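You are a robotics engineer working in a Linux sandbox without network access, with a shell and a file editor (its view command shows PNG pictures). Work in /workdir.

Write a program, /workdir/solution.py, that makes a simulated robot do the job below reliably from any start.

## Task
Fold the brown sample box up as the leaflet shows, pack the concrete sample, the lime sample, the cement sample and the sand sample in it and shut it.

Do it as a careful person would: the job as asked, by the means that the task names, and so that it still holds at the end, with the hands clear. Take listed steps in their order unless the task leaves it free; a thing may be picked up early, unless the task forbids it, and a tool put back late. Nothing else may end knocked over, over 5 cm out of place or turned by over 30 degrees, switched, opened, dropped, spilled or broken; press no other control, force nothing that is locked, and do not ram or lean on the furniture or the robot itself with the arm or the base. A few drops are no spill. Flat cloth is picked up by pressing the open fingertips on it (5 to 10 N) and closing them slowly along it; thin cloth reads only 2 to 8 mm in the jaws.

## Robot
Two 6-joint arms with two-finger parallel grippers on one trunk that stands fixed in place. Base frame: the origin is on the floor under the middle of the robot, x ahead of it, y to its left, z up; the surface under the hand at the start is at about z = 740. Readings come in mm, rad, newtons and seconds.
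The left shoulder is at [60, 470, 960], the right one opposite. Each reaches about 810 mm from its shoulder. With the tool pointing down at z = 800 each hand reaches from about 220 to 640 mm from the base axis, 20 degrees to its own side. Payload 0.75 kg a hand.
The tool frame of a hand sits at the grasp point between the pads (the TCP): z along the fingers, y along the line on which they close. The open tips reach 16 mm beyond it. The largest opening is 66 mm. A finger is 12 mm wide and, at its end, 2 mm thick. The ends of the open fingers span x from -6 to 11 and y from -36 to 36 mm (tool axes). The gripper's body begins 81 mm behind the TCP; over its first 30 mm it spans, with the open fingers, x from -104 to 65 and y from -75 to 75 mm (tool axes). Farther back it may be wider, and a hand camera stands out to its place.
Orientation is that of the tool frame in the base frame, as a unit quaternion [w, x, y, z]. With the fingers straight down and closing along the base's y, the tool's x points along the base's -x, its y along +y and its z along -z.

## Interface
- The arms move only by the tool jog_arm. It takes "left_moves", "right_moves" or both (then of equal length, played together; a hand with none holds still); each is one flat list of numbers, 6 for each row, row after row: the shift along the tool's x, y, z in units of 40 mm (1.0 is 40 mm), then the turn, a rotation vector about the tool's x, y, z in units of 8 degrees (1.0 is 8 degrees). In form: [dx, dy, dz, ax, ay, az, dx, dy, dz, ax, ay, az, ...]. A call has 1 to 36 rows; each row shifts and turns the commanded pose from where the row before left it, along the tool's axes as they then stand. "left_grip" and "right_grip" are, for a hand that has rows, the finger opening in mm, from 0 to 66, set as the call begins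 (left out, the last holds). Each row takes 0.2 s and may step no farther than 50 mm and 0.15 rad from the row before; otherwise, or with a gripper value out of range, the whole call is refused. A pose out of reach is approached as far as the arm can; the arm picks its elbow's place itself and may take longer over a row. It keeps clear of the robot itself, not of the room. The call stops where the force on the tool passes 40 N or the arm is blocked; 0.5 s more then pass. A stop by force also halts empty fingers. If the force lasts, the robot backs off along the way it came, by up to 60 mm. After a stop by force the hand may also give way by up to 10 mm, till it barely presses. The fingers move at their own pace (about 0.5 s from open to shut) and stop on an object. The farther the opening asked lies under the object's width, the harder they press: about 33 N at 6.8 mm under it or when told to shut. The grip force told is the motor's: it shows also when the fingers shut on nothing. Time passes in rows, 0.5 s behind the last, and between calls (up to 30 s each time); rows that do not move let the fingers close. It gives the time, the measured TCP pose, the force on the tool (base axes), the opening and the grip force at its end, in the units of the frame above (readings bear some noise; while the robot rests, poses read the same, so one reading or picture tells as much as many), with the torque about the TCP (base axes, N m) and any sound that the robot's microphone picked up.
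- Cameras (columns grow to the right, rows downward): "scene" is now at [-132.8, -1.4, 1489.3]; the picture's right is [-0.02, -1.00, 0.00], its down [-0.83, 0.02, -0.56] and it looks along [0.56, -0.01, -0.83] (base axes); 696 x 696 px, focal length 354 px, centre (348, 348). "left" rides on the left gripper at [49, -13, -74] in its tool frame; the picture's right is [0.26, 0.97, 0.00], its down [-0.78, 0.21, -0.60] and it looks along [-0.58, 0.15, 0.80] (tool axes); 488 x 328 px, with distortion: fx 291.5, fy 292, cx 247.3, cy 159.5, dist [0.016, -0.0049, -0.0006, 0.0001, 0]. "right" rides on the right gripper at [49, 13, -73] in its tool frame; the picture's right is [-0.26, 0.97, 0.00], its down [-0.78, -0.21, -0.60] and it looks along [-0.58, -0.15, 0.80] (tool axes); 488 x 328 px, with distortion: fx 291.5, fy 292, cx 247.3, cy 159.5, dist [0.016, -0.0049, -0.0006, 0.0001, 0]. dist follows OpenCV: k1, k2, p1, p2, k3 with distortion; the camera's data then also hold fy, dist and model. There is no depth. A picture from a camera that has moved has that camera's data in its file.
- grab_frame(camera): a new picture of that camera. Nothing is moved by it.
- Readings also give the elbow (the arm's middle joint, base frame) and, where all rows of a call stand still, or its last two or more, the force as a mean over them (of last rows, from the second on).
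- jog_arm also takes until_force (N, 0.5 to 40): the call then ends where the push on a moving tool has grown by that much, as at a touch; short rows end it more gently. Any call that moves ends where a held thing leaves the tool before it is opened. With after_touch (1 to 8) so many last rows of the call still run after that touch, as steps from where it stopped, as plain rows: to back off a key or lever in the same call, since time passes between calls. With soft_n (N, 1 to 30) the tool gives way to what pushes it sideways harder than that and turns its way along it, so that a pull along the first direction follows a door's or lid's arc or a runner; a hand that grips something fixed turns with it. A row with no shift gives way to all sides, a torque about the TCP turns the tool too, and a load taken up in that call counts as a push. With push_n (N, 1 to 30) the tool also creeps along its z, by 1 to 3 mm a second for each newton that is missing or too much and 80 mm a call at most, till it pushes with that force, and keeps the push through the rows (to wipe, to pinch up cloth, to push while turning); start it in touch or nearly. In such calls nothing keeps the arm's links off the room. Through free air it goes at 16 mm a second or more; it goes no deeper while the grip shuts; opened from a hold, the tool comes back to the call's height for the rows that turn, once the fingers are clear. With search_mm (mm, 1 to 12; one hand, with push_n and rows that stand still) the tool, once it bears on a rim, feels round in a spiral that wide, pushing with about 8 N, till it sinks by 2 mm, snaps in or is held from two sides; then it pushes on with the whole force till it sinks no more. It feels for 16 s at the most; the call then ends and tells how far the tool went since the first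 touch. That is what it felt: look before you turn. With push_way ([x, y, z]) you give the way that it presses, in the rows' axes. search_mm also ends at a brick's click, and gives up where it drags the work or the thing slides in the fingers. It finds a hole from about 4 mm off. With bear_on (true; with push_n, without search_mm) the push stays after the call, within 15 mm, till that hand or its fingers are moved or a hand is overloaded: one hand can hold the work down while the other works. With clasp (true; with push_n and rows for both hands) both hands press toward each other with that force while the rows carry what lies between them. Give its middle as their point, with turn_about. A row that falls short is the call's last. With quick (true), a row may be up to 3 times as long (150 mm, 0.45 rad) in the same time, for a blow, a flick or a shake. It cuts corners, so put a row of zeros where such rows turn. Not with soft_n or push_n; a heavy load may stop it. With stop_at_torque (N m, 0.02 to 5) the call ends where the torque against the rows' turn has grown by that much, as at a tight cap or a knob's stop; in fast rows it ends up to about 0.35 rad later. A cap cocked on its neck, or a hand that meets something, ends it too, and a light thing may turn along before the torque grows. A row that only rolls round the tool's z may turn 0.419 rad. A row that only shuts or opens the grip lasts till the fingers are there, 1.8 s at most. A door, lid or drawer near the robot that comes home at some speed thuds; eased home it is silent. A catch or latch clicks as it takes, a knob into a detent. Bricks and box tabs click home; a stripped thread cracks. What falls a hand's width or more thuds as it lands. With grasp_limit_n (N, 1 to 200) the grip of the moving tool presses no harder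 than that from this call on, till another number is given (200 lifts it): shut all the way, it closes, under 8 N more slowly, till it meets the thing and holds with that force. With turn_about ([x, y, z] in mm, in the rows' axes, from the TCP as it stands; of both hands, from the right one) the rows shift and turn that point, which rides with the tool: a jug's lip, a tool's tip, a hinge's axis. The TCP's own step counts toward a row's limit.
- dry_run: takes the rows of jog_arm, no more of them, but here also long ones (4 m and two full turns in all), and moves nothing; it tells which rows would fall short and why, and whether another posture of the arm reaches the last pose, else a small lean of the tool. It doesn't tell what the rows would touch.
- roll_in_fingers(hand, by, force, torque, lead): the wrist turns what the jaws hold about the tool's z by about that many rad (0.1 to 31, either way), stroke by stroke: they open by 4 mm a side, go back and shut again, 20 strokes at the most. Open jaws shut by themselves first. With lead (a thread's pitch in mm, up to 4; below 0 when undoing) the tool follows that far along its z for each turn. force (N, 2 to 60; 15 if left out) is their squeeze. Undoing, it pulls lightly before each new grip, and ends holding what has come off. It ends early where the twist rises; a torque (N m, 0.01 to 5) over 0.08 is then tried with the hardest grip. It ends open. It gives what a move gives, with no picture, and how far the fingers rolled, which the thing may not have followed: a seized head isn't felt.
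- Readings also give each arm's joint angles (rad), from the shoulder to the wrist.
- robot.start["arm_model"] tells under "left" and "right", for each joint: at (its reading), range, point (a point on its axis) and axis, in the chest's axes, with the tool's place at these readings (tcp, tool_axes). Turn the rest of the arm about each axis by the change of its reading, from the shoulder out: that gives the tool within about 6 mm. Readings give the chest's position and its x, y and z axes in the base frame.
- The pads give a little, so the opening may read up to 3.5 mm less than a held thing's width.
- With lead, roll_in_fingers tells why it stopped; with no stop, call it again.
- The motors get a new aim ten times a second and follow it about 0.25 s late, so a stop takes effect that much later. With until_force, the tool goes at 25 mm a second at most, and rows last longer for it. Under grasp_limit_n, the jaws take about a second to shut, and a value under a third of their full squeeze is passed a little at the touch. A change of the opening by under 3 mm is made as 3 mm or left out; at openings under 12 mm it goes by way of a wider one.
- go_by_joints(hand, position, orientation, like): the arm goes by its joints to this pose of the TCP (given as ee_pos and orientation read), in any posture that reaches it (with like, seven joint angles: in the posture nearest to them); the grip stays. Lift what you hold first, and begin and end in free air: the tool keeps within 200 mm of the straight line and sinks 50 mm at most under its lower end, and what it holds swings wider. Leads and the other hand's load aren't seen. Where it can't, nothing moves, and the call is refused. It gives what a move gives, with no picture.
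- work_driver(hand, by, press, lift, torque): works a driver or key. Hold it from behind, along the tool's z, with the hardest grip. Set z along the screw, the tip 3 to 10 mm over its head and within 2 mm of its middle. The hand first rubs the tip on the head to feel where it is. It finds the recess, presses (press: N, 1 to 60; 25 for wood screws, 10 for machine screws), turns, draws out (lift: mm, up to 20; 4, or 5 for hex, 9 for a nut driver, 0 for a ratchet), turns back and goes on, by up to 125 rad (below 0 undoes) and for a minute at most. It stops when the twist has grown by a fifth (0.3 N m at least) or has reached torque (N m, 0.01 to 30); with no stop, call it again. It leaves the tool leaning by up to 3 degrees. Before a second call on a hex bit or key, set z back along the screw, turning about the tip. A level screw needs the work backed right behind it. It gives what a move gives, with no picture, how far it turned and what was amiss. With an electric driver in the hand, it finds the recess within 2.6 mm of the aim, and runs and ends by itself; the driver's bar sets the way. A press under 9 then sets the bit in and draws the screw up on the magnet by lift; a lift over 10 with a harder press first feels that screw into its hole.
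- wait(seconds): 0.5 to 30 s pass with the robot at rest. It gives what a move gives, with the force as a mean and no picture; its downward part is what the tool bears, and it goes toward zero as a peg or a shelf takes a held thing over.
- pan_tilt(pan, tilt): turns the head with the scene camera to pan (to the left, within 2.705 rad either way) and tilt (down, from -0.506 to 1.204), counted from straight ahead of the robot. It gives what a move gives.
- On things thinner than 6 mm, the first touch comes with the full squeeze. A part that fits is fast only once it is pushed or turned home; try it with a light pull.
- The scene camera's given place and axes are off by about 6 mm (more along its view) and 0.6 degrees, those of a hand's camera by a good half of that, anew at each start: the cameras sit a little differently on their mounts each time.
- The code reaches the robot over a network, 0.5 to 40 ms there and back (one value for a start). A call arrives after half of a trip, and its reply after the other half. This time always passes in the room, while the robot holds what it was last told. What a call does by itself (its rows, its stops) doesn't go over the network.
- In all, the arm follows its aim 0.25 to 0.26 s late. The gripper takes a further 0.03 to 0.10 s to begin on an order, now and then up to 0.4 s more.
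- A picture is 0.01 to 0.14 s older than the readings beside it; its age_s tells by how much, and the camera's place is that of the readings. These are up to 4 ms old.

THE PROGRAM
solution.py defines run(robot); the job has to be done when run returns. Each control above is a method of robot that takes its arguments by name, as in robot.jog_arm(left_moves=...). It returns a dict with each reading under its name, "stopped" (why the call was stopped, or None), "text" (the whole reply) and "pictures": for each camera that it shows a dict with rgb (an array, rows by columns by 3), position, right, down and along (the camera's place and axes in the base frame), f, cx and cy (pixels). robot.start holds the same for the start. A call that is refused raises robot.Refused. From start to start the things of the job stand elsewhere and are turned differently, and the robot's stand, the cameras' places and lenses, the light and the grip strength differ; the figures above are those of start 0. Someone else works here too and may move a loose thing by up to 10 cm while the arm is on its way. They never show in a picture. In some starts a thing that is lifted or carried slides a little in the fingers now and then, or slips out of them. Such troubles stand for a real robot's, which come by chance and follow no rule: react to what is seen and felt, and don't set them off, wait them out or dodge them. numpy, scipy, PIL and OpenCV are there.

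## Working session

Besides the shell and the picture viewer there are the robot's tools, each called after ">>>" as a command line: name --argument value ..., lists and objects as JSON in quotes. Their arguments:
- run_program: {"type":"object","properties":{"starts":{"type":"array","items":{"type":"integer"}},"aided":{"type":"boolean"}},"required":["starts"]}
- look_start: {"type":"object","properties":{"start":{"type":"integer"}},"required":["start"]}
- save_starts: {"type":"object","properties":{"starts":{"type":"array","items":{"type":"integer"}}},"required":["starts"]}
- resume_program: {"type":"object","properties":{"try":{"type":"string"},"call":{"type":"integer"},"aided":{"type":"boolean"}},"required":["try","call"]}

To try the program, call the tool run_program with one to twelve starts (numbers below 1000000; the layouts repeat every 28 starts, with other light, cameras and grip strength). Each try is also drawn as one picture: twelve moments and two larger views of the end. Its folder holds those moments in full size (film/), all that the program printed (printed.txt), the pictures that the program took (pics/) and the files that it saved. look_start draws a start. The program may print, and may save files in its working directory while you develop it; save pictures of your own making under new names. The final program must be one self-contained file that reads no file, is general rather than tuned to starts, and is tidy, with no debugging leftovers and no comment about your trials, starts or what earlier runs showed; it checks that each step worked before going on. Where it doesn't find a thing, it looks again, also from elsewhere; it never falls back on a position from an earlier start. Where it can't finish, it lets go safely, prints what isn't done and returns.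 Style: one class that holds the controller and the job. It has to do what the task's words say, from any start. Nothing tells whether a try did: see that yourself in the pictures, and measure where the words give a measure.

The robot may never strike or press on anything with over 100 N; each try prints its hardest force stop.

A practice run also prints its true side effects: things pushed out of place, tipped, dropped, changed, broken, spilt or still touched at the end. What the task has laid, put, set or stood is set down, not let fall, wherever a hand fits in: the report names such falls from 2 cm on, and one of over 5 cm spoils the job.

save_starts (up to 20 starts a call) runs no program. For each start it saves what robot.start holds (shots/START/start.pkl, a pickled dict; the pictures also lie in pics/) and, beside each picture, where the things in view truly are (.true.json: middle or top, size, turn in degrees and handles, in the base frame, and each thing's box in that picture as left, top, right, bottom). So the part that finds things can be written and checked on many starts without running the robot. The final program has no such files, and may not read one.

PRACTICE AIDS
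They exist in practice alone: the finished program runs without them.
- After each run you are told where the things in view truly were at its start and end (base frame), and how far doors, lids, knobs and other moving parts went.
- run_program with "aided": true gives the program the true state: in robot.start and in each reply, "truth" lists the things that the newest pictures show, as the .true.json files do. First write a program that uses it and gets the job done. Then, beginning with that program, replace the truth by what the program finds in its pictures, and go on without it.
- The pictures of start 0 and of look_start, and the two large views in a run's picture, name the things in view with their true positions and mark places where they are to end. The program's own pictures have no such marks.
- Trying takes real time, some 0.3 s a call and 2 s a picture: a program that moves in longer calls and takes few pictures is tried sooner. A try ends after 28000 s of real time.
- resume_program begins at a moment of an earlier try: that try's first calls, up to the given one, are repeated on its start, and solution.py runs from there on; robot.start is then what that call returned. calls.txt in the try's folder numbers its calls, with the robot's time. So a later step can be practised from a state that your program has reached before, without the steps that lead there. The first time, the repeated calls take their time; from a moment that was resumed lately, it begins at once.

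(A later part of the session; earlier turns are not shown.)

View /workdir/tmp/all0.png

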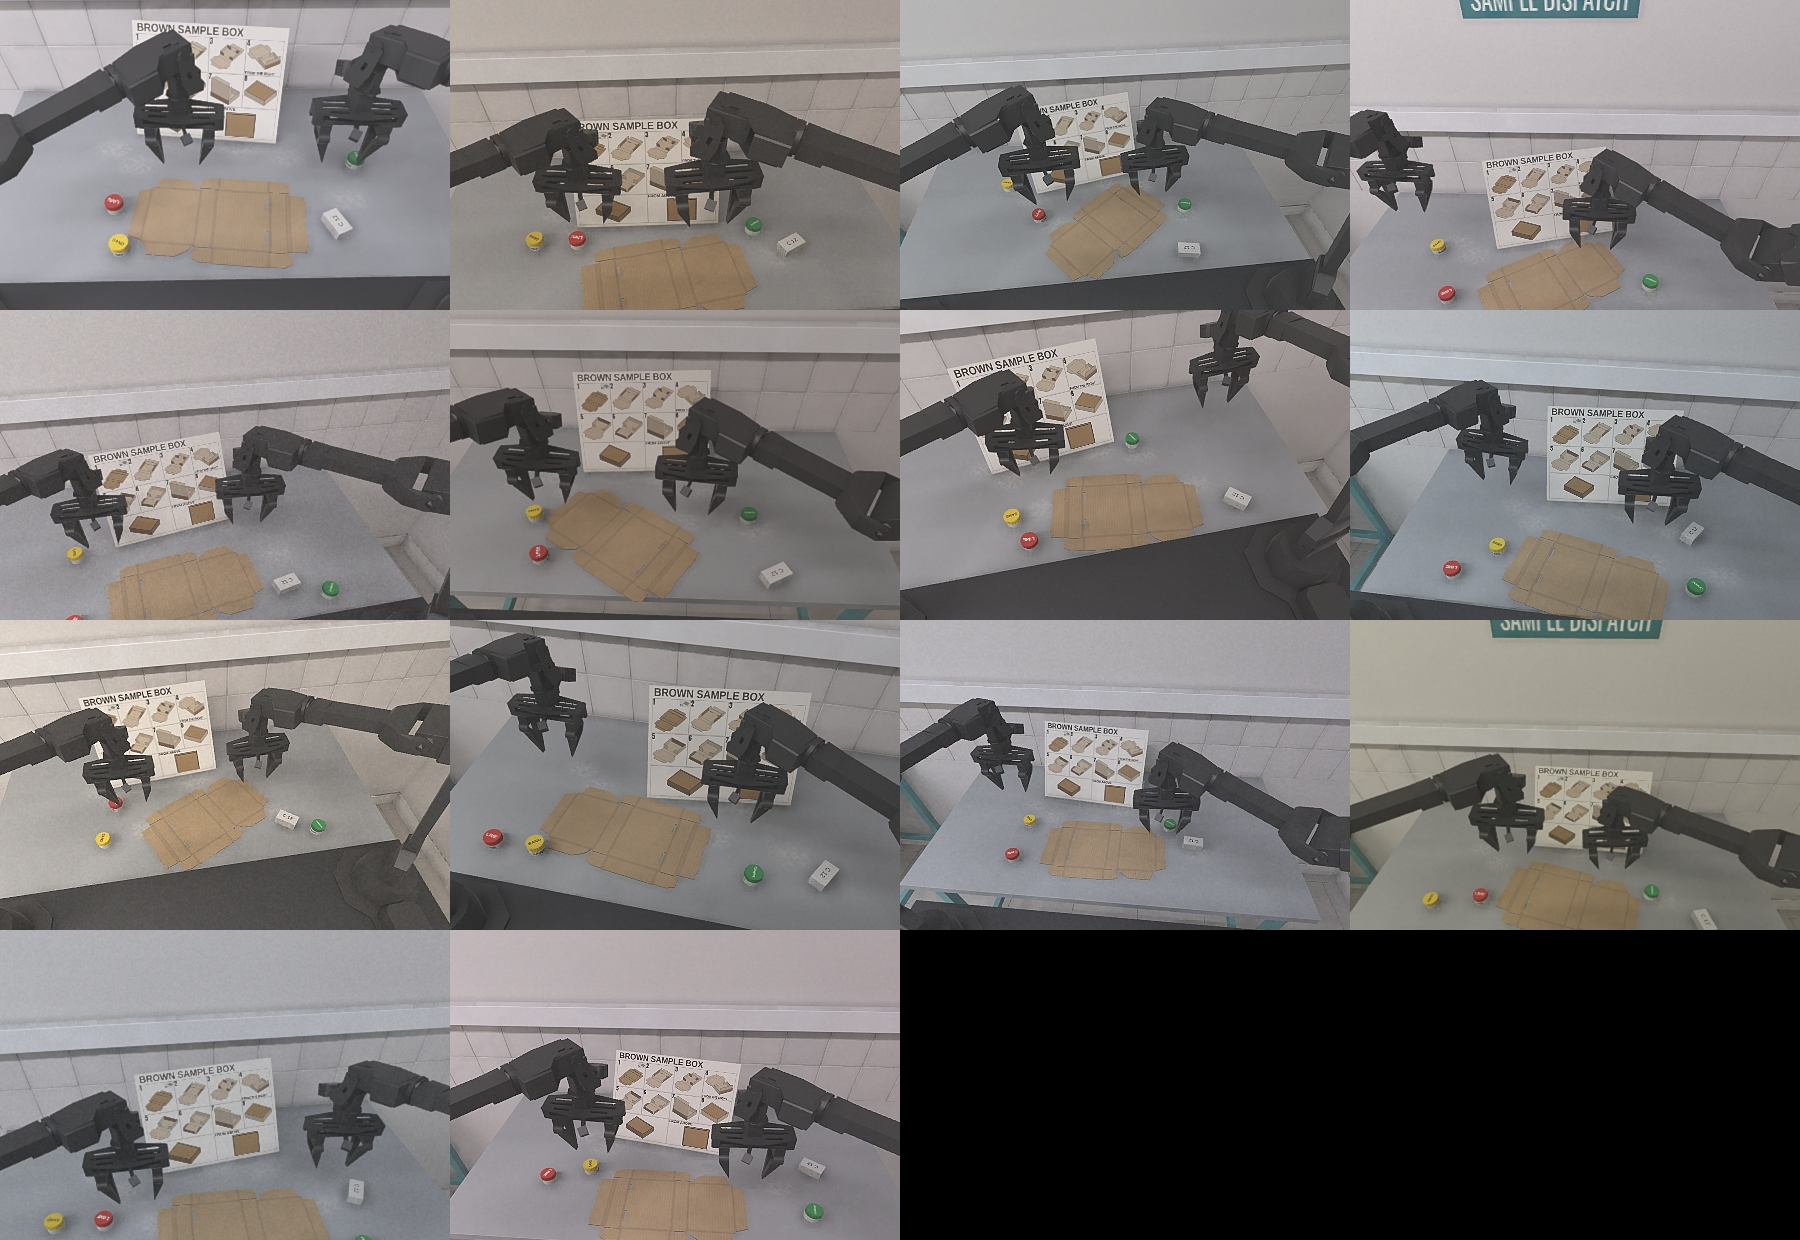

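View /workdir/tmp/all1.png

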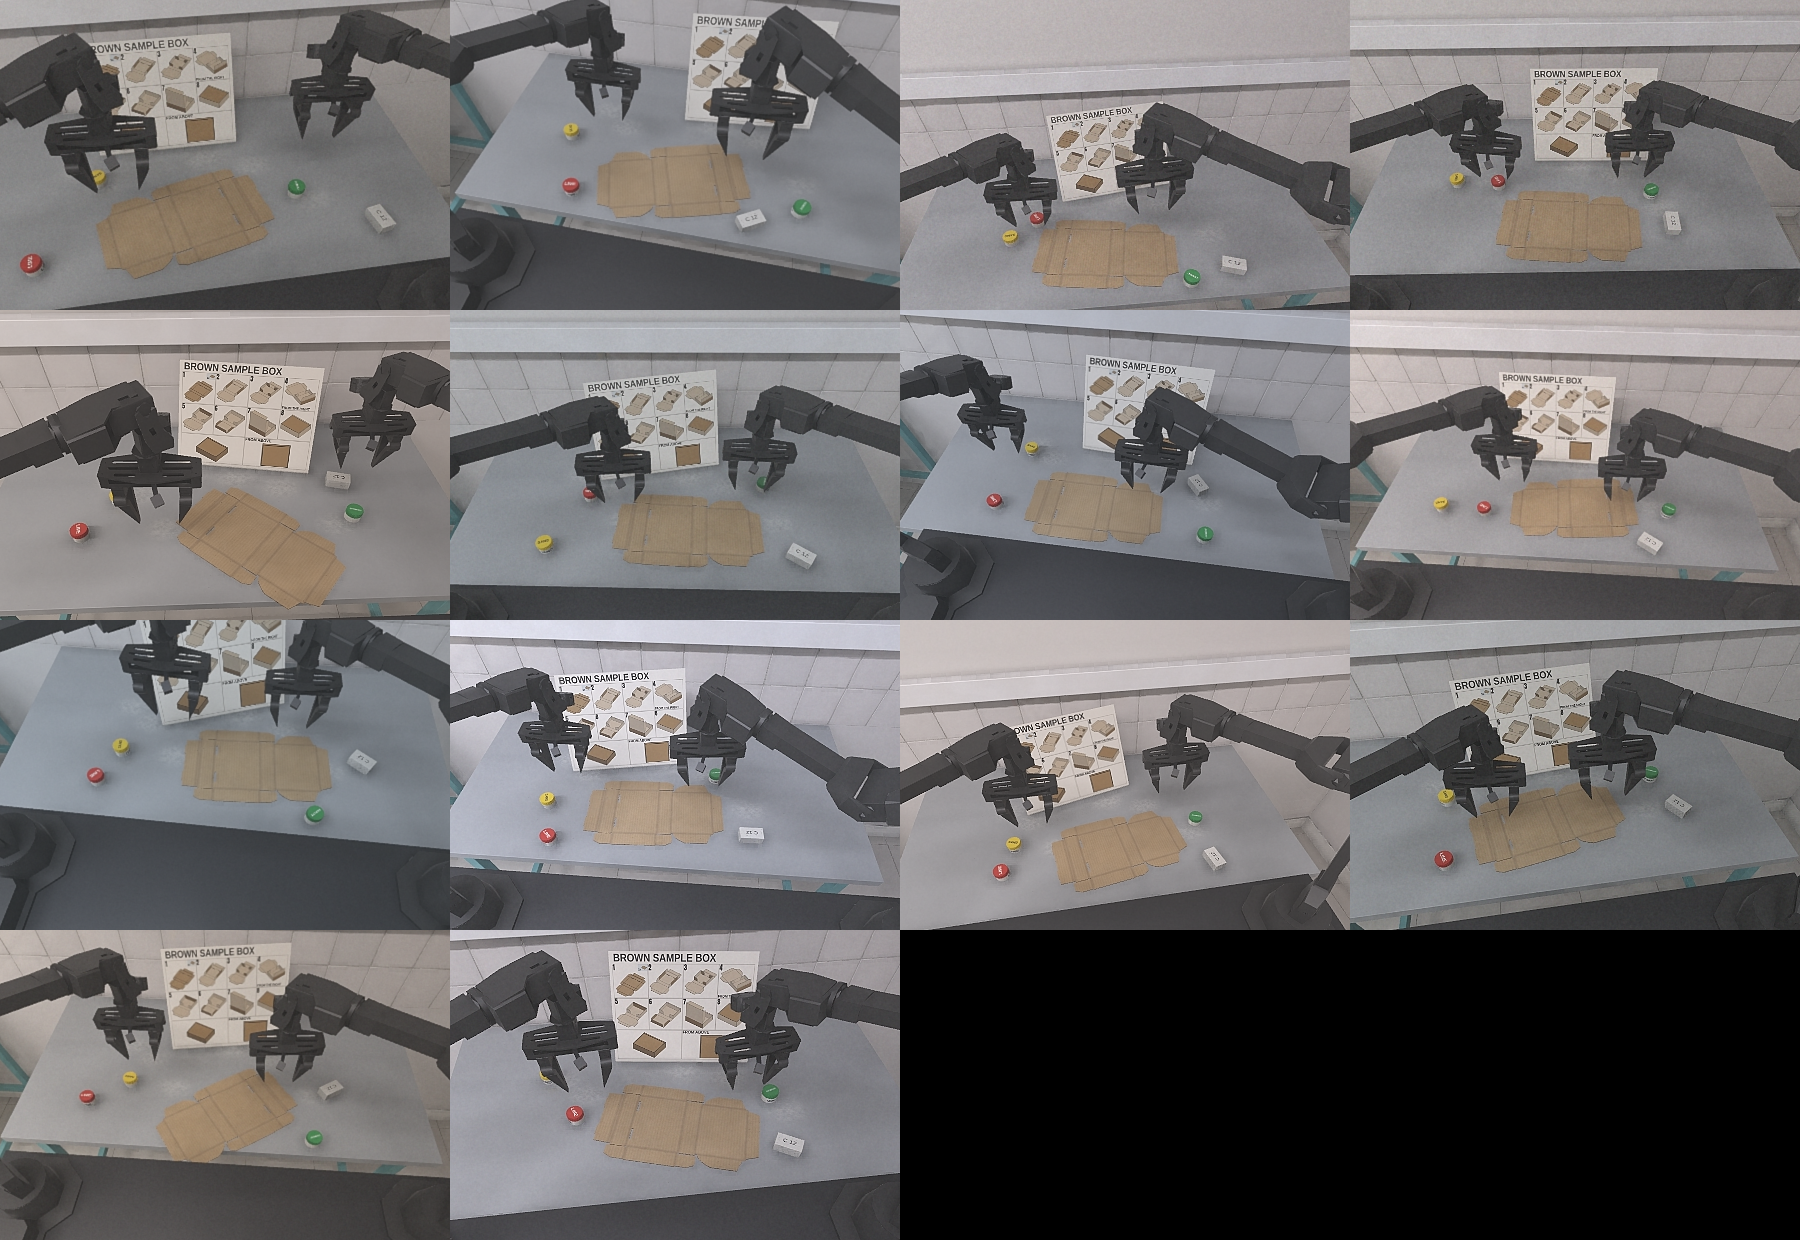

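```bash
cd /workdir && cat > lib0.py <<'E'
import numpy as np, time, json, pickle
from scipy.spatial.transform import Rotation as Rot
def Rq(q): return Rot.from_quat([q[1],q[2],q[3],q[0]]).as_matrix()
def unit(v): v=np.array(v,float); return v/np.linalg.norm(v)
def frame(z,y):
    z=unit(z); y=np.array(y,float); y=unit(y-z*(y@z)); return np.column_stack([np.cross(y,z),y,z])
class B:
    def __init__(s,robot):
        s.r=robot; s.last=robot.start
        s.cmd={h:(np.array(s.last[h+'_ee_pos'],float),Rq(s.last[h+'_orientation'])) for h in('left','right')}
    def pose(s,h): return np.array(s.last[h+'_ee_pos'],float),Rq(s.last[h+'_orientation'])
    def go(s,step=30,**kw):
        tg={h:kw.pop(h) for h in('left','right') if h in kw}
        n=1
        for h,(p,R) in tg.items():
            p0,R0=s.cmd[h]
            n=max(n,int(np.ceil(np.linalg.norm(p-p0)/step)),int(np.ceil(Rot.from_matrix(R0.T@R).magnitude()/0.12)))
        for h,(p,R) in tg.items():
            p0,R0=s.cmd[h]; rv=Rot.from_matrix(R0.T@R).as_rotvec()/n; d=(np.array(p)-p0)/n
            rows=[];Rc=R0
            for i in range(n):
                rows+=list(Rc.T@d/40)+list(np.degrees(rv)/8); Rc=Rc@Rot.from_rotvec(rv).as_matrix()
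            kw[h+'_moves']=[float(x) for x in rows]; s.cmd[h]=(np.array(p,float),R)
        s.last=s.r.jog_arm(**kw)
        for h in tg:
            p,R=s.pose(h); print(h,'cmd',s.cmd[h][0].round(1),'err',(p-s.cmd[h][0]).round(1),np.degrees(Rot.from_matrix(R@s.cmd[h][1].T).as_rotvec()).round(1),s.last[h+'_contact_force'],s.last['stopped'],list(s.last['pictures']))
        return s.last
E
cat lib0.py > solution.py; cat >> solution.py <<'E'
def run(robot):
    b=B(robot)
    print(dir(robot))
    D=frame([0,0,-1],[0,1,0])
    r=b.go(left=(np.array([350,400,1000.]),D),right=(np.array([350,-400,1000.]),D))
    print(r['text']); print(r.keys())
    r=robot.grab_frame(camera='scene'); print(r['text'],r.keys()); print(r.get('truth'))
    # look at leaflet
    for p in ([520,0,1000.],[600,60,1000.],[600,-60,1000.],[600,-60,920.],[600,60,920.]):
        b.go(left=(np.array(p),frame([0.6,-0.15,-0.8],[0,1,0])))
        robot.grab_frame(camera='left')
    for p in ([400,0,950.],[400,-100,900.],[400,-200,850.],[400,120,850.],[330,-170,830.]):
        b.go(left=(np.array(p),frame([-0.4,-0.15,-0.8],[0,1,0])))
        robot.grab_frame(camera='left')
E
```

```text
(no output)
```

>>> run_program --starts '[0]' --aided true

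```text
start 0: the program ran to its end; ended at 21 s after 22 calls; force stops 0; side effects: none; picture: runs/003_start0/film.png
truly, at the start (base frame, mm): brown sample box middle [389.0, -81.0, 741.0], turned -6.0 degrees; concrete sample middle [363.0, -315.0, 754.0], turned 24.0 degrees; brown sample box inside top [390.0, -79.0, 743.0], turned -6.0 degrees; lime sample middle [431.0, 248.0, 756.0], turned 72.0 degrees; cement sample middle [579.0, -413.0, 756.0], turned -174.0 degrees; sand sample middle [308.0, 218.0, 756.0], turned -118.0 degrees; brown sample box back wall middle [399.0, 12.0, 741.0], turned to -0.0 degrees (shut 90.0, open 0.0); brown sample box lid middle [407.0, 100.0, 741.0], turned to 0.0 degrees (shut 90.0, open 0.0); brown sample box left back ear middle [286.0, 23.0, 741.0], turned to 0.0 degrees (shut 90.0, open 0.0); brown sample box left lid wing middle [305.0, 113.0, 741.0], turned to 0.0 degrees (shut 90.0, open 0.0); brown sample box inner wall middle [375.0, -223.0, 741.0], turned to 0.0 degrees (shut 90.0, open 0.0); brown sample box wall top middle [378.0, -198.0, 741.0], turned to -0.0 degrees (shut 90.0, open 0.0); brown sample box front wall middle [380.0, -174.0, 741.0], turned to -0.0 degrees (shut 90.0, open 0.0); brown sample box left front ear middle [268.0, -164.0, 741.0], turned to -0.0 degrees (shut 90.0, open 0.0); brown sample box left side middle [277.0, -70.0, 741.0], turned to 0.0 degrees (shut 90.0, open 0.0); brown sample box lid flap middle [416.0, 183.0, 741.0], turned to 0.0 degrees (shut 90.0, open 0.0)
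truly, at the end (base frame, mm): brown sample box middle [389.0, -81.0, 741.0], turned -6.0 degrees; concrete sample middle [363.0, -315.0, 754.0], turned 24.0 degrees; brown sample box inside top [390.0, -79.0, 743.0], turned -6.0 degrees; lime sample middle [431.0, 248.0, 756.0], turned 72.0 degrees; cement sample middle [579.0, -413.0, 756.0], turned -174.0 degrees; sand sample middle [308.0, 218.0, 756.0], turned -118.0 degrees; brown sample box left back ear middle [286.0, 23.0, 741.0], turned to 0.0 degrees (shut 90.0, open 0.0); brown sample box left lid wing middle [305.0, 113.0, 741.0], turned to 0.0 degrees (shut 90.0, open 0.0); brown sample box back wall middle [399.0, 12.0, 741.0], turned to -0.0 degrees (shut 90.0, open 0.0); brown sample box lid middle [407.0, 100.0, 741.0], turned to 0.0 degrees (shut 90.0, open 0.0); brown sample box left side middle [277.0, -70.0, 741.0], turned to 0.0 degrees (shut 90.0, open 0.0); brown sample box lid flap middle [416.0, 183.0, 741.0], turned to 0.0 degrees (shut 90.0, open 0.0); brown sample box right lid wing middle [510.0, 92.0, 741.0], turned to 0.0 degrees (shut 90.0, open 0.0); brown sample box right back ear middle [511.0, 0.0, 741.0], turned to 0.0 degrees (shut 90.0, open 0.0); brown sample box right side middle [502.0, -92.0, 741.0], turned to 0.0 degrees (shut 90.0, open 0.0); brown sample box left front ear middle [268.0, -164.0, 741.0], turned to -0.0 degrees (shut 90.0, open 0.0)
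truly, parts that move: brown sample box back wall turns from 90 (shut) to 0 (open) degrees: -0 at the start, -0 to -0 on the way, -0 at the end; brown sample box lid turns from 90 (shut) to 0 (open) degrees: 0 at the start, 0 to 0 on the way, 0 at the end; brown sample box left back ear turns from 90 (shut) to 0 (open) degrees: 0 at the start, 0 to 0 on the way, 0 at the end; brown sample box left lid wing turns from 90 (shut) to 0 (open) degrees: 0 at the start, 0 to 0 on the way, 0 at the end; brown sample box inner wall turns from 90 (shut) to 0 (open) degrees: 0 at the start, 0 to 0 on the way, 0 at the end; brown sample box wall top turns from 90 (shut) to 0 (open) degrees: -0 at the start, -0 to -0 on the way, -0 at the end; brown sample box front wall turns from 90 (shut) to 0 (open) degrees: -0 at the start, -0 to -0 on the way, -0 at the end; brown sample box left front ear turns from 90 (shut) to 0 (open) degrees: -0 at the start, -0 to -0 on the way, -0 at the end
, 'moves': 'turns', 'axis': [1.0, -0.1, 0.0], 'pivot': [414.0, 166.0, 741.0], 'now': 0.0, 'shut_open': [90.0, 0.0]}, {'name': 'brown sample box front wall', 'centre': [380.0, -174.0, 741.0], 'moves': 'turns', 'axis': [-1.0, 0.1, 0.0], 'pivot': [382.0, -152.0, 741.0], 'now': -0.0, 'shut_open': [90.0, 0.0]}, {'name': 'brown sample box left front ear', 'centre': [268.0, -164.0, 741.0], 'handles': [[274.0, -186.0, 741.0]], 'moves': 'turns', 'axis': [-1.0, 0.1, 0.0], 'pivot': [270.0, -137.0, 741.0], 'now': -0.0, 'shut_open': [90.0, 0.0]}, {'name': 'brown sample box right front ear', 'centre': [492.0, -187.0, 741.0], 'handles': [[486.0, -207.0, 741.0]], 'moves': 'turns', 'axis': [-1.0, 0.1, 0.0], 'pivot': [496.0, -160.0, 741.0], 'now': -0.0, 'shut_open': [90.0, 0.0]}, {'name': 'brown sample box left lid wing',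 'centre': [305.0, 113.0, 741.0], 'handles': [[295.0, 123.0, 741.0]], 'moves': 'turns', 'axis': [0.1, 1.0, 0.0], 'pivot': [321.0, 108.0, 741.0], 'now': 0.0, 'shut_open': [90.0, 0.0]}, {'name': 'brown sample box lid', 'centre': [407.0, 100.0, 741.0], 'moves': 'turns', 'axis': [1.0, -0.1, 0.0], 'pivot': [401.0, 33.0, 741.0], 'now': 0.0, 'shut_open': [90.0, 0.0]}, {'name': 'brown sample box left side', 'centre': [277.0, -70.0, 741.0], 'moves': 'turns', 'axis': [0.1, 1.0, 0.0], 'pivot': [298.0, -72.0, 741.0], 'now': 0.0, 'shut_open': [90.0, 0.0]}, {'name': 'brown sample box right side', 'centre': [502.0, -92.0, 741.0], 'moves': 'turns', 'axis': [-0.1, -1.0, 0.0], 'pivot': [481.0, -90.0, 741.0], 'now': 0.0, 'shut_open': [90.0, 0.0]}]
left cmd [ 520.    0. 1000.] err [-1.5  0.2  1.3] [-0.4  0.7  0. ] [-7.6, 11.9, -3.8] None []
left cmd [ 600.   60. 1000.] err [ 0.6  3.  -0.7] [-0.1  0.7  0.5] [-10.7, 9.7, -3.5] None []
left cmd [ 600.  -60. 1000.] err [ -0.9 113.9  -3.1] [0.  0.9 0.1] [-0.6, 0.6, 0.2] None []
left cmd [600. -60. 920.] err [ -0.7 113.8 -14.6] [0.5 1.5 0.4] [13.9, -12.2, -1.3] None []
left cmd [600.  60. 920.] err [ -1.2 115.9 -12.2] [0.2 1.4 0.5] [8.9, -5.2, -1.2] None []
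left cmd [400.   0. 950.] err [  0.3 115.4   2.4] [-0.2 -0.1 -0.1] [-9.8, 7.1, -1.1] None []
left cmd [ 400. -100.  900.] err [-1.000e-01  1.244e+02  1.120e+01] [-0.5 -0.4  0.5] [-4.7, 4.4, 0.4] None []
left cmd [ 400. -200.  850.] err [ -1.3 225.6  56.3] [0.2 0.3 0.3] [-3.2, 2.6, 0.4] None []
left cmd [400. 120. 850.] err [ -3.  223.2  49.5] [-0.7  1.   0.6] [8.2, -2.5, -1.0] None []
left cmd [ 330. -170.  830.] err [ -2.6 225.7  57.8] [-0.4 -0.1 -0.1] [-6.8, 7.6, -0.5] None []
```

```bash
cd /workdir && ls runs/003_start0 runs/003_start0/* && head -c 5000 runs/003_start0/printed.txt; cat runs/003_start0/calls.txt | cut -c1-200
```

```text
runs/003_start0/calls.txt
runs/003_start0/film.png
runs/003_start0/printed.txt
runs/003_start0/solution.py

runs/003_start0:
calls.txt
film
film.png
pics
printed.txt
solution.py

runs/003_start0/film:
00_0s.png
01_0s.png
02_3s.png
03_3s.png
04_9s.png
05_9s.png
06_14s.png
07_14s.png
08_21s.png
09_21s.png
10_21s.png
11_21s.png

runs/003_start0/pics:
000_left.json
000_left.png
000_right.json
000_right.png
000_scene.json
000_scene.png
002_scene.json
002_scene.png
004_left.json
004_left.png
006_left.json
006_left.png
009_left.json
009_left.png
011_left.json
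011_left.png
013_left.json
013_left.png
016_left.json
016_left.png
018_left.json
018_left.png
020_left.json
020_left.png
022_left.json
022_left.png
025_left.json
025_left.png
['Refused', '__class__', '__delattr__', '__dict__', '__dir__', '__doc__', '__eq__', '__firstlineno__', '__format__', '__ge__', '__getattr__', '__getattribute__', '__getstate__', '__gt__', '__hash__', '__init__', '__init_subclass__', '__le__', '__lt__', '__module__', '__ne__', '__new__', '__reduce__', '__reduce_ex__', '__repr__', '__setattr__', '__sizeof__', '__static_attributes__', '__str__', '__subclasshook__', '__weakref__', '_answer', '_n', 'start']
left cmd [ 350.  400. 1000.] err [ 0.  -0.5 -2.8] [-0.7  0.5  0.2] [6.1, -1.6, 1.4] None []
right cmd [ 350. -400. 1000.] err [-0.6  0.6 -2. ] [0.1 0.5 0.2] [5.3, 0.8, 1.0] None []
clock: 3.0
left_ee_pos: [350.0, 399.5, 997.2]
left_orientation: [-0.004, -0.002, 1.0, -0.006]
left_contact_force: [6.1, -1.6, 1.4]
left_ft_torque: [0.13, 0.19, -0.02]
left_width: 66.1
left_grip_force: 0.0
left_joint angles: [0.23, -0.173, 0.0, 1.976, 0.014, 1.344, 0.23]
left_elbow: [67.1, 467.9, 1265.9]
right_ee_pos: [349.4, -399.4, 998.0]
right_orientation: [-0.004, -0.002, 1.0, 0.001]
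right_contact_force: [5.3, 0.8, 1.0]
right_ft_torque: [-0.09, 0.13, 0.0]
right_width: 66.1
right_grip_force: 0.0
right_joint angles: [0.236, -0.171, 0.0, 1.97, 0.005, 1.351, 0.232]
right_elbow: [67.1, -467.8, 1266.0]
left joints allow a turn about the tool's z of: [3.142, -2.793]
right joints allow a turn about the tool's z of: [2.793, -3.142]
chest position: [-0.2, 0.0, 960.0]
chest axes: [[1.0, 0.0, 0.0], [0.0, 1.0, 0.0], [0.0, 0.0, 1.0]]
head pan, tilt: [-0.019, 0.981]
dict_keys(['stopped', 'text', 'clock', 'left_ee_pos', 'left_orientation', 'left_contact_force', 'left_ft_torque', 'left_width', 'left_grip_force', 'left_joint angles', 'left_elbow', 'right_ee_pos', 'right_orientation', 'right_contact_force', 'right_ft_torque', 'right_width', 'right_grip_force', 'right_joint angles', 'right_elbow', "left joints allow a turn about the tool's z of", "right joints allow a turn about the tool's z of", 'chest position', 'chest axes', 'head pan, tilt', 'truth', 'pictures'])
taken dict_keys(['stopped', 'text', 'taken', 'truth', 'pictures'])
[{'name': 'brown sample box', 'centre': [389.0, -81.0, 741.0], 'size': [183.0, 143.0, 3.0], 'yaw': -6.0, 'tilt': 0, 'foot_top_z': [740.0, 743.0]}, {'name': 'concrete sample', 'centre': [363.0, -315.0, 754.0], 'size': [70.0, 40.0, 28.0], 'yaw': 24.0, 'tilt': 0, 'foot_top_z': [740.0, 768.0]}, {'name': 'brown sample box inside', 'top': [390.0, -79.0, 743.0], 'size': [156.0, 106.0], 'yaw': -6.0}, {'name': 'lime sample', 'centre': [431.0, 248.0, 756.0], 'size': [47.0, 47.0, 32.0], 'yaw': 72.0, 'tilt': 0, 'foot_top_z': [740.0, 772.0]}, {'name': 'cement sample', 'centre': [579.0, -413.0, 756.0], 'size': [47.0, 47.0, 32.0], 'yaw': -174.0, 'tilt': 0, 'foot_top_z': [740.0, 772.0]}, {'name': 'sand sample', 'centre': [308.0, 218.0, 756.0], 'size': [47.0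, 47.0, 32.0], 'yaw': -118.0, 'tilt': 0, 'foot_top_z': [740.0, 772.0]}, {'name': 'brown sample box inner wall', 'centre': [375.0, -223.0, 741.0], 'handles': [[374.0, -236.0, 741.0]], 'moves': 'turns', 'axis': [-1.0, 0.1, 0.0], 'pivot': [377.0, -202.0, 741.0], 'now': 0.0, 'shut_open': [90.0, 0.0]}, {'name': 'brown sample box wall top', 'centre': [378.0, -198.0, 741.0], 'moves': 'turns', 'axis': [-1.0, 0.1, 0.0], 'pivot': [378.0, -195.0, 741.0], 'now': -0.0, 'shut_open': [90.0, 0.0]}, {'name': 'brown sample box lid flap', 'centre': [416.0, 183.0, 741.0], 'handles': [[417.0, 192.0, 741.0]], 'moves': 'turns', 'axis': [1.0, -0.1, 0.0], 'pivot': [414.0, 166.0, 741.0], 'now': 0.0, 'shut_open': [90.0, 0.0]}, {'name': 'brown sample box front wall', 'centre': [380.0, -174.0, 741.0], 'moves': 'turns', 'axis': [-1.0, 0.1, 0.0], 'pivot': [382.0, -152.0, 741.0], 'now': -0.0, 'shut_open': [90.0, 0.0]}, {'name': 'brown sample box left front ear', 'centre': [268.0, -164.0, 741.0], 'handles': [[274.0, -186.0, 741.0]], 'moves': 'turns', 'axis': [-1.0, 0.1, 0.0], 'pivot': [270.0, -137.0, 741.0], 'now': -0.0, 'shut_open': [90.0, 0.0]}, {'name': 'brown sample box right front ear', 'centre': [492.0, -187.0, 741.0], 'handles': [[486.0, -207.0, 741.0]], 'moves': 'turns', 'axis': [-1.0, 0.1, 0.0], 'pivot': [496.0, -160.0, 741.0], 'now': -0.0, 'shut_open': [90.0, 0.0]}, {'name': 'brown sample box left lid wing', 'centre': [305.0, 113.0, 741.0], 'handles': [[295.0, 123.0, 741.0]], 'moves': 'turns', 'axis': [0.1, 1.0, 0.0], 'pivot': [321.0, 108.0, 741.0], 'now': 0.0, 'shut_open': [90.0, 0.0]}, {'name': 'brown sample box lid', 'centre': [407.0, 100.0, 741.0], 'moves': 'turns', 'axis': [1.0, -0.1, 0.0], 'pivot': [401.0, 33.0, 741.0], 'now': 0.0, 'shut_open': [90.0, 0.0]}, {'name': 'brown sample box left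 side', 'centre': [277.0, -70.0, 741.0], 'moves': 'turns', 'axis': [0.1, 1.0, 0.0], 'pivot': [298.0, -72.0, 741.0], 'now': 0.0, 'shut_open': [90.0, 0.0]}, {'name': 'brown sample box right side', 'centre': [502.0, -92.0, 741.0], 'moves': 'turns', 'axis': [-0.1, -1.0, 0.0], 'pivot': [481.0, -90.0, 741.0], 'now': 0.0, 'shut_open': [90.0, 0.0]}]
left cmd [ 520.    0. 101 3.0 s jog_arm
2 3.0 s grab_frame
3 6.5 s jog_arm
4 6.5 s grab_frame
5 7.8 s jog_arm
6 7.8 s grab_frame
7 8.7 s jog_arm
8 8.7 s grab_frame
9 9.9 s jog_arm
10 9.9 s grab_frame
11 11.2 s jog_arm
12 11.2 s grab_frame
13 13.8 s jog_arm
14 13.8 s grab_frame
15 15.1 s jog_arm
16 15.1 s grab_frame
17 15.8 s jog_arm
18 15.8 s grab_frame
19 18.7 s jog_arm
20 18.7 s grab_frame
21 21.3 s jog_arm
22 21.3 s grab_frame
```

View /workdir/runs/003_start0/film.png

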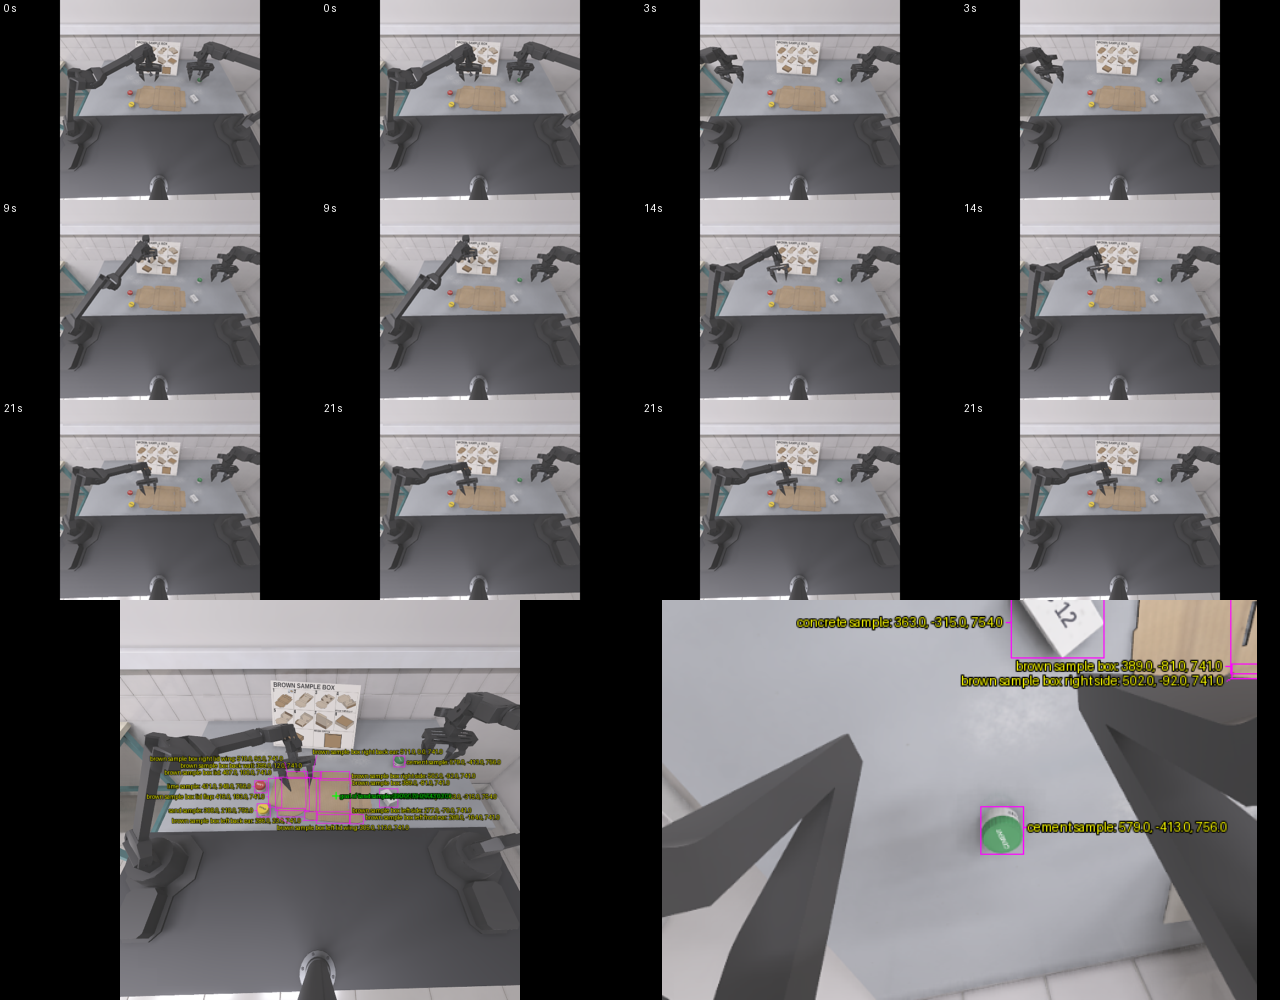

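```bash
cd /workdir && cat > mont.py <<'E'
import sys,glob
from PIL import Image, ImageDraw
def mont(files,out,cols=3,scale=1.0,rot=False,crop=None):
    ims=[]
    for f in files:
        im=Image.open(f).convert('RGB')
        if crop: im=im.crop(crop)
        if rot: im=im.rotate(180)
        if scale!=1: im=im.resize((int(im.width*scale),int(im.height*scale)),Image.LANCZOS)
        ImageDraw.Draw(im).text((3,3),f.split('/')[-1],fill=(255,0,0))
        ims.append(im)
    w=max(i.width for i in ims);h=max(i.height for i in ims)
    W=Image.new('RGB',(w*min(cols,len(ims)),h*((len(ims)+cols-1)//cols)))
    for i,im in enumerate(ims): W.paste(im,(w*(i%cols),h*(i//cols)))
    W.save(out)
if __name__=='__main__':
    import argparse
    a=argparse.ArgumentParser();a.add_argument('f',nargs='+');a.add_argument('-o',default='/workdir/tmp/m.png');a.add_argument('-c',type=int,default=3);a.add_argument('-s',type=float,default=1);a.add_argument('-r',action='store_true');a.add_argument('-k',type=int,nargs=4)
    a=a.parse_args(); mont(a.f,a.o,a.c,a.s,a.r,a.k)
E
python3 mont.py -r runs/003_start0/pics/0{04,06,09,11,13,16,18,20,22,25}_left.png
```

```text
(no output)
```

View /workdir/tmp/m.png

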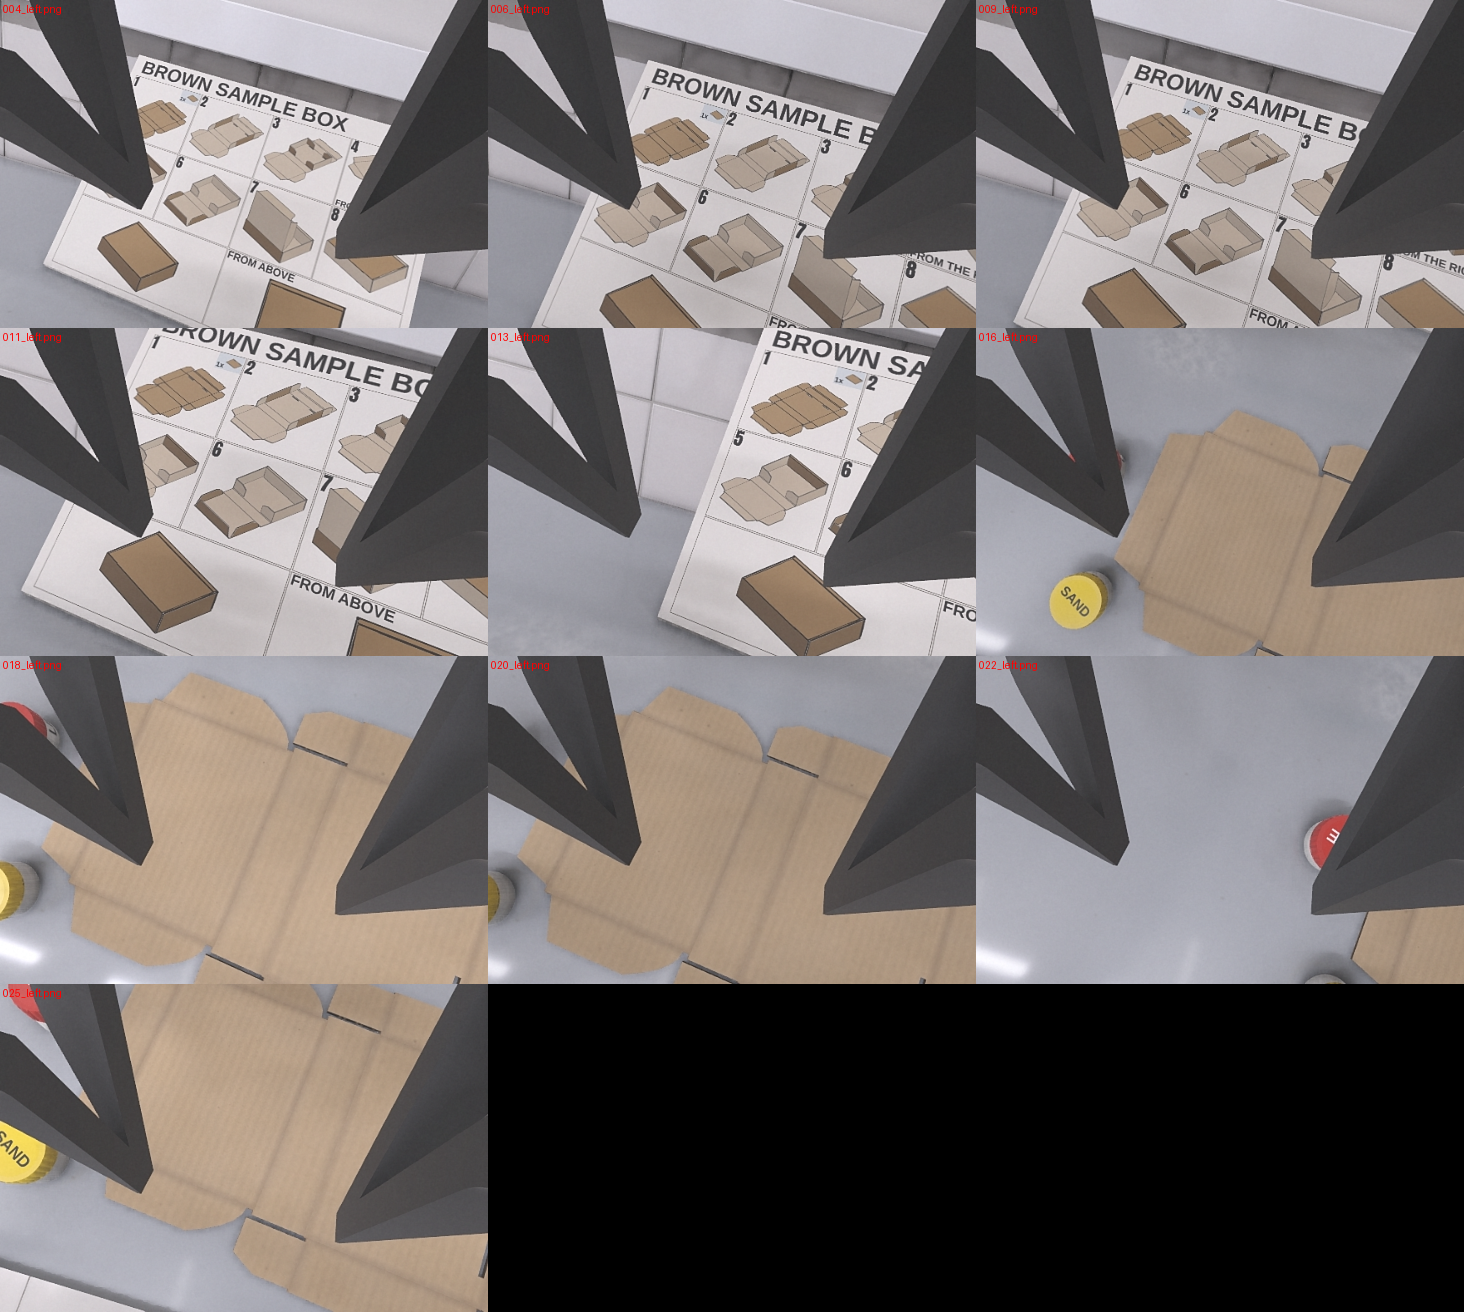

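```bash
cd /workdir && cat > tmp/k.py <<'E'
import pickle,numpy as np
np.set_printoptions(precision=2,suppress=True,linewidth=150)
from scipy.spatial.transform import Rotation as Rot
for s in (0,1,2,3):
  d=pickle.load(open(f'shots/{s}/start.pkl','rb'))
  for h in('left','right'):
    m=d['arm_model'][h]
    P=np.array(m['point']);A=np.array(m['axis']);tcp=np.array(m['tcp']);T=np.array(m['tool_axes']).T
    # unwind to zero
    for j in range(7):
        if not A[j].any(): continue
        R=Rot.from_rotvec(-A[j]*m['at'][j]).as_matrix()
        for k in range(j+1,7):
            P[k]=P[j]+R@(P[k]-P[j]);A[k]=R@A[k]
        tcp=P[j]+R@(tcp-P[j]);T=R@T
    if s<2: print(h,P,A,tcp,T,sep='\n')
c=pickle.load(open('shots/0/start.pkl','rb'))['pictures']['scene']
def ray(u,v): return c['along']+c['right']*(u-c['cx'])/c['f']+c['down']*(v-c['cy'])/c['f']
for u,v in((406,263),(272,256),(419,148),(262,141)):
    r=ray(u,v); print([c['position']+r*(z-c['position'][2])/r[2] for z in (740,950,1000)])
E
python3 tmp/k.py
```

```text
left
[[ 60.   470.   -48.1 ]
 [ 60.   470.     0.  ]
 [ 60.   470.     0.  ]
 [119.54 469.96 300.  ]
 [119.6  470.02 500.02]
 [119.53 470.08 600.  ]
 [119.55 470.   704.82]]
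[[ 0.  0. -1.]
 [ 0.  1.  0.]
 [ 0.  0.  0.]
 [ 0.  1.  0.]
 [-0. -0. -1.]
 [ 0.  1. -0.]
 [-0. -0. -1.]]
[119.43 470.02 799.74]
[[ 1.  0. -0.]
 [-0.  1.  0.]
 [ 0. -0.  1.]]
right
[[  60.   -470.    -48.  ]
 [  60.   -470.     -0.  ]
 [  60.   -470.     -0.  ]
 [ 119.54 -469.99  299.97]
 [ 119.5  -469.93  499.96]
 [ 119.48 -470.05  599.97]
 [ 119.47 -469.97  704.68]]
[[ 0.  0.  1.]
 [ 0.  1.  0.]
 [ 0.  0.  0.]
 [ 0.  1. -0.]
 [-0. -0.  1.]
 [-0.  1. -0.]
 [ 0. -0.  1.]]
[ 119.4  -469.98  799.68]
[[ 1. -0. -0.]
 [ 0.  1. -0.]
 [ 0. -0.  1.]]
left
[[ 60.   470.   -48.1 ]
 [ 60.   470.     0.  ]
 [ 60.   470.     0.  ]
 [119.53 470.   300.  ]
 [119.54 470.   500.04]
 [119.5  470.05 599.98]
 [119.48 469.96 704.7 ]]
[[ 0.  0. -1.]
 [-0.  1.  0.]
 [ 0.  0.  0.]
 [-0.  1.  0.]
 [ 0. -0. -1.]
 [-0.  1.  0.]
 [ 0.  0. -1.]]
[119.34 470.02 799.71]
[[ 1.  0. -0.]
 [-0.  1. -0.]
 [ 0.  0.  1.]]
right
[[  60.   -470.    -48.  ]
 [  60.   -470.      0.  ]
 [  60.   -470.      0.  ]
 [ 119.55 -469.99  300.04]
 [ 119.57 -469.98  500.  ]
 [ 119.58 -470.    600.05]
 [ 119.63 -470.03  704.86]]
[[ 0.  0.  1.]
 [-0.  1.  0.]
 [ 0.  0.  0.]
 [-0.  1. -0.]
 [ 0. -0.  1.]
 [ 0.  1.  0.]
 [ 0. -0.  1.]]
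[ 119.53 -470.    799.87]
[[ 1. -0. -0.]
 [ 0.  1. -0.]
 [ 0. -0.  1.]]
[array([ 676.75, -193.24,  740.  ]), array([ 449.86, -139.47,  950.  ]), array([ 395.84, -126.67, 1000.  ])]
[array([715.7 , 216.65, 740.  ]), array([477.89, 155.54, 950.  ]), array([ 421.28,  140.99, 1000.  ])]
[array([1351.02, -321.36,  740.  ]), array([ 935.16, -231.69,  950.  ]), array([ 836.15, -210.34, 1000.  ])]
[array([1420.48,  328.87,  740.  ]), array([985.15, 236.31, 950.  ]), array([ 881.5 ,  214.27, 1000.  ])]
```

```bash
cd /workdir && python3 -m pip list 2>/dev/null; which gcc g++ cc; cat > lib0.py <<'E'
import numpy as np, time, json, pickle
from scipy.spatial.transform import Rotation as Rot
np.set_printoptions(precision=2,suppress=True,linewidth=150)
def Rq(q): return Rot.from_quat([q[1],q[2],q[3],q[0]]).as_matrix()
def unit(v): v=np.array(v,float); return v/np.linalg.norm(v)
def frame(z,y):
    z=unit(z); y=np.array(y,float); y=unit(y-z*(y@z)); return np.column_stack([np.cross(y,z),y,z])
def Rx(a): c,s=np.cos(a),np.sin(a); return np.array([[1,0,0],[0,c,-s],[0,s,c]])
def Ry(a): c,s=np.cos(a),np.sin(a); return np.array([[c,0,s],[0,1,0],[-s,0,c]])
def Rz(a): c,s=np.cos(a),np.sin(a); return np.array([[c,-s,0],[s,c,0],[0,0,1]])
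SH={'left':np.array([60,470,960.]),'right':np.array([60,-470,960.])}
LO=np.array([-3.054,-1.815,0.035,-3.054,-1.833,-3.054]);HI=np.array([3.054,1.222,3.107,3.054,2.199,3.054])
def fk(h,q):
    R=Rz(q[0])@Ry(q[1]); e=SH[h]+R@[59.55,0,300]; R=R@Ry(q[2]); w=e+R@[0,0,300]
    R=R@Rz(q[3])@Ry(q[4])@Rz(q[5]); return w+R[:,2]*199.8,R,e,w
def q6(h,a):
    s=-1 if h=='left' else 1
    return np.array([s*a[0],a[1],a[3],s*a[4],a[5],s*a[6]])
def ik(h,p,R):
    w=np.array(p)-199.8*R[:,2]-SH[h]; q0=np.arctan2(w[1],w[0]); r=np.hypot(w[0],w[1]); d=np.linalg.norm(w)
    a=np.hypot(59.55,300);b=300;o=np.arctan2(59.55,300)
    c=(d*d-a*a-b*b)/(2*a*b)
    if abs(c)>1: return None
    g=np.arccos(c); q2=g+o; q1=np.arctan2(r,w[2])-np.arctan2(b*np.sin(g),a+b*np.cos(g))-o
    M=(Rz(q0)@Ry(q1+q2)).T@R
    q4=np.arccos(np.clip(M[2,2],-1,1)); q3=np.arctan2(M[1,2],M[0,2]); q5=np.arctan2(M[2,1],-M[2,0])
    return np.array([q0,q1,q2,q3,q4,q5])
def ok(h,p,R):
    q=ik(h,p,R); return q is not None and (q>LO).all() and (q<HI).all()
CAMP={'left':np.array([49,-13,-74.]),'right':np.array([49,13,-73.])}
CAMR={'left':np.array([[0.26,0.97,0],[-0.78,0.21,-0.6],[-0.58,0.15,0.8]]).T,'right':np.array([[-0.26,0.97,0],[-0.78,-0.21,-0.6],[-0.58,-0.15,0.8]]).T}
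def campose(h,target,look,dist,y):
    C=Rot.from_matrix(CAMR[h]).as_matrix()
    z=unit(look); x=np.array(y,float); x=unit(x-z*(x@z)); W=np.column_stack([x,np.cross(z,x),z])
    R=W@C.T; return np.array(target)-z*dist-R@CAMP[h],R
class B:
    def __init__(s,robot):
        s.r=robot; s.last=robot.start
        s.cmd={h:(np.array(s.last[h+'_ee_pos'],float),Rq(s.last[h+'_orientation'])) for h in('left','right')}
    def pose(s,h): return np.array(s.last[h+'_ee_pos'],float),Rq(s.last[h+'_orientation'])
    def go(s,step=30,**kw):
        tg={h:kw.pop(h) for h in('left','right') if h in kw}
        n=1
        for h,(p,R) in tg.items():
            if not ok(h,p,R): print('UNREACH',h,p,ik(h,p,R)); return
            p0,R0=s.cmd[h]
            n=max(n,int(np.ceil(np.linalg.norm(p-p0)/step)),int(np.ceil(Rot.from_matrix(R0.T@R).magnitude()/0.12)))
        for h,(p,R) in tg.items():
            p0,R0=s.cmd[h]; rv=Rot.from_matrix(R0.T@R).as_rotvec()/n; d=(np.array(p)-p0)/n
            rows=[];Rc=R0
            for i in range(n):
                rows+=list(Rc.T@d/40)+list(np.degrees(rv)/8); Rc=Rc@Rot.from_rotvec(rv).as_matrix()
            kw[h+'_moves']=[float(x) for x in rows]; s.cmd[h]=(np.array(p,float),R)
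        s.last=s.r.jog_arm(**kw)
        for h in tg:
            p,R=s.pose(h); print(h,'cmd',s.cmd[h][0].round(1),'err',(p-s.cmd[h][0]).round(1),np.degrees(Rot.from_matrix(R@s.cmd[h][1].T).as_rotvec()).round(1),s.last[h+'_contact_force'],s.last['stopped'],s.last['text'].split('clock')[0])
        return s.last
E
cat lib0.py > solution.py; cat >> solution.py <<'E'
def run(robot):
    b=B(robot)
    D=frame([0,0,-1],[0,1,0])
    home={'left':(np.array([350,400,1000.]),D),'right':(np.array([350,-400,1000.]),D)}
    b.go(**home)
    bl,br,tl=np.array([716,217,740.]),np.array([677,-193,740.]),np.array([838,205,1020.])
    n=unit(np.cross(br-bl,tl-bl)); n=n*np.sign(n[0])
    for h,cols in(('left',(0.14,0.38)),('right',(0.86,0.62))):
        sg=1 if h=='left' else -1
        for u in cols:
            for v in(0.75,0.47):
                t=bl+(br-bl)*u+(tl-bl)*v
                for dist in (150,165,180,200):
                    p,R=campose(h,t,unit(n+[0,-sg*0.25,0]),dist,[0,1,0])
                    if ok(h,p,R): break
                print(h,u,v,dist)
                b.go(**{h:(p,R)}); robot.grab_frame(camera=h)
        b.go(**{h:home[h]})
    # blank from above
    for h,ts in(('right',([380,-190,742],[300,-170,742],[470,-190,742],[390,-100,742])),('left',([410,150,742],[310,60,742],[490,60,742],[400,20,742]))):
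        sg=1 if h=='left' else -1
        for t in ts:
            p,R=campose(h,t,[0.4,-sg*0.3,-1],190,[0,1,0])
            b.go(**{h:(p,R)}); robot.grab_frame(camera=h)
        b.go(**{h:home[h]})
    robot.jog_arm(left_moves=[0]*18,left_grip=0)
    robot.grab_frame(camera='left')
    robot.grab_frame(camera='scene')
E
```

```text
which: no gcc in (/usr/local/sbin:/usr/local/bin:/usr/sbin:/usr/bin:/sbin:/bin)
which: no g++ in (/usr/local/sbin:/usr/local/bin:/usr/sbin:/usr/bin:/sbin:/bin)
which: no cc in (/usr/local/sbin:/usr/local/bin:/usr/sbin:/usr/bin:/sbin:/bin)
```

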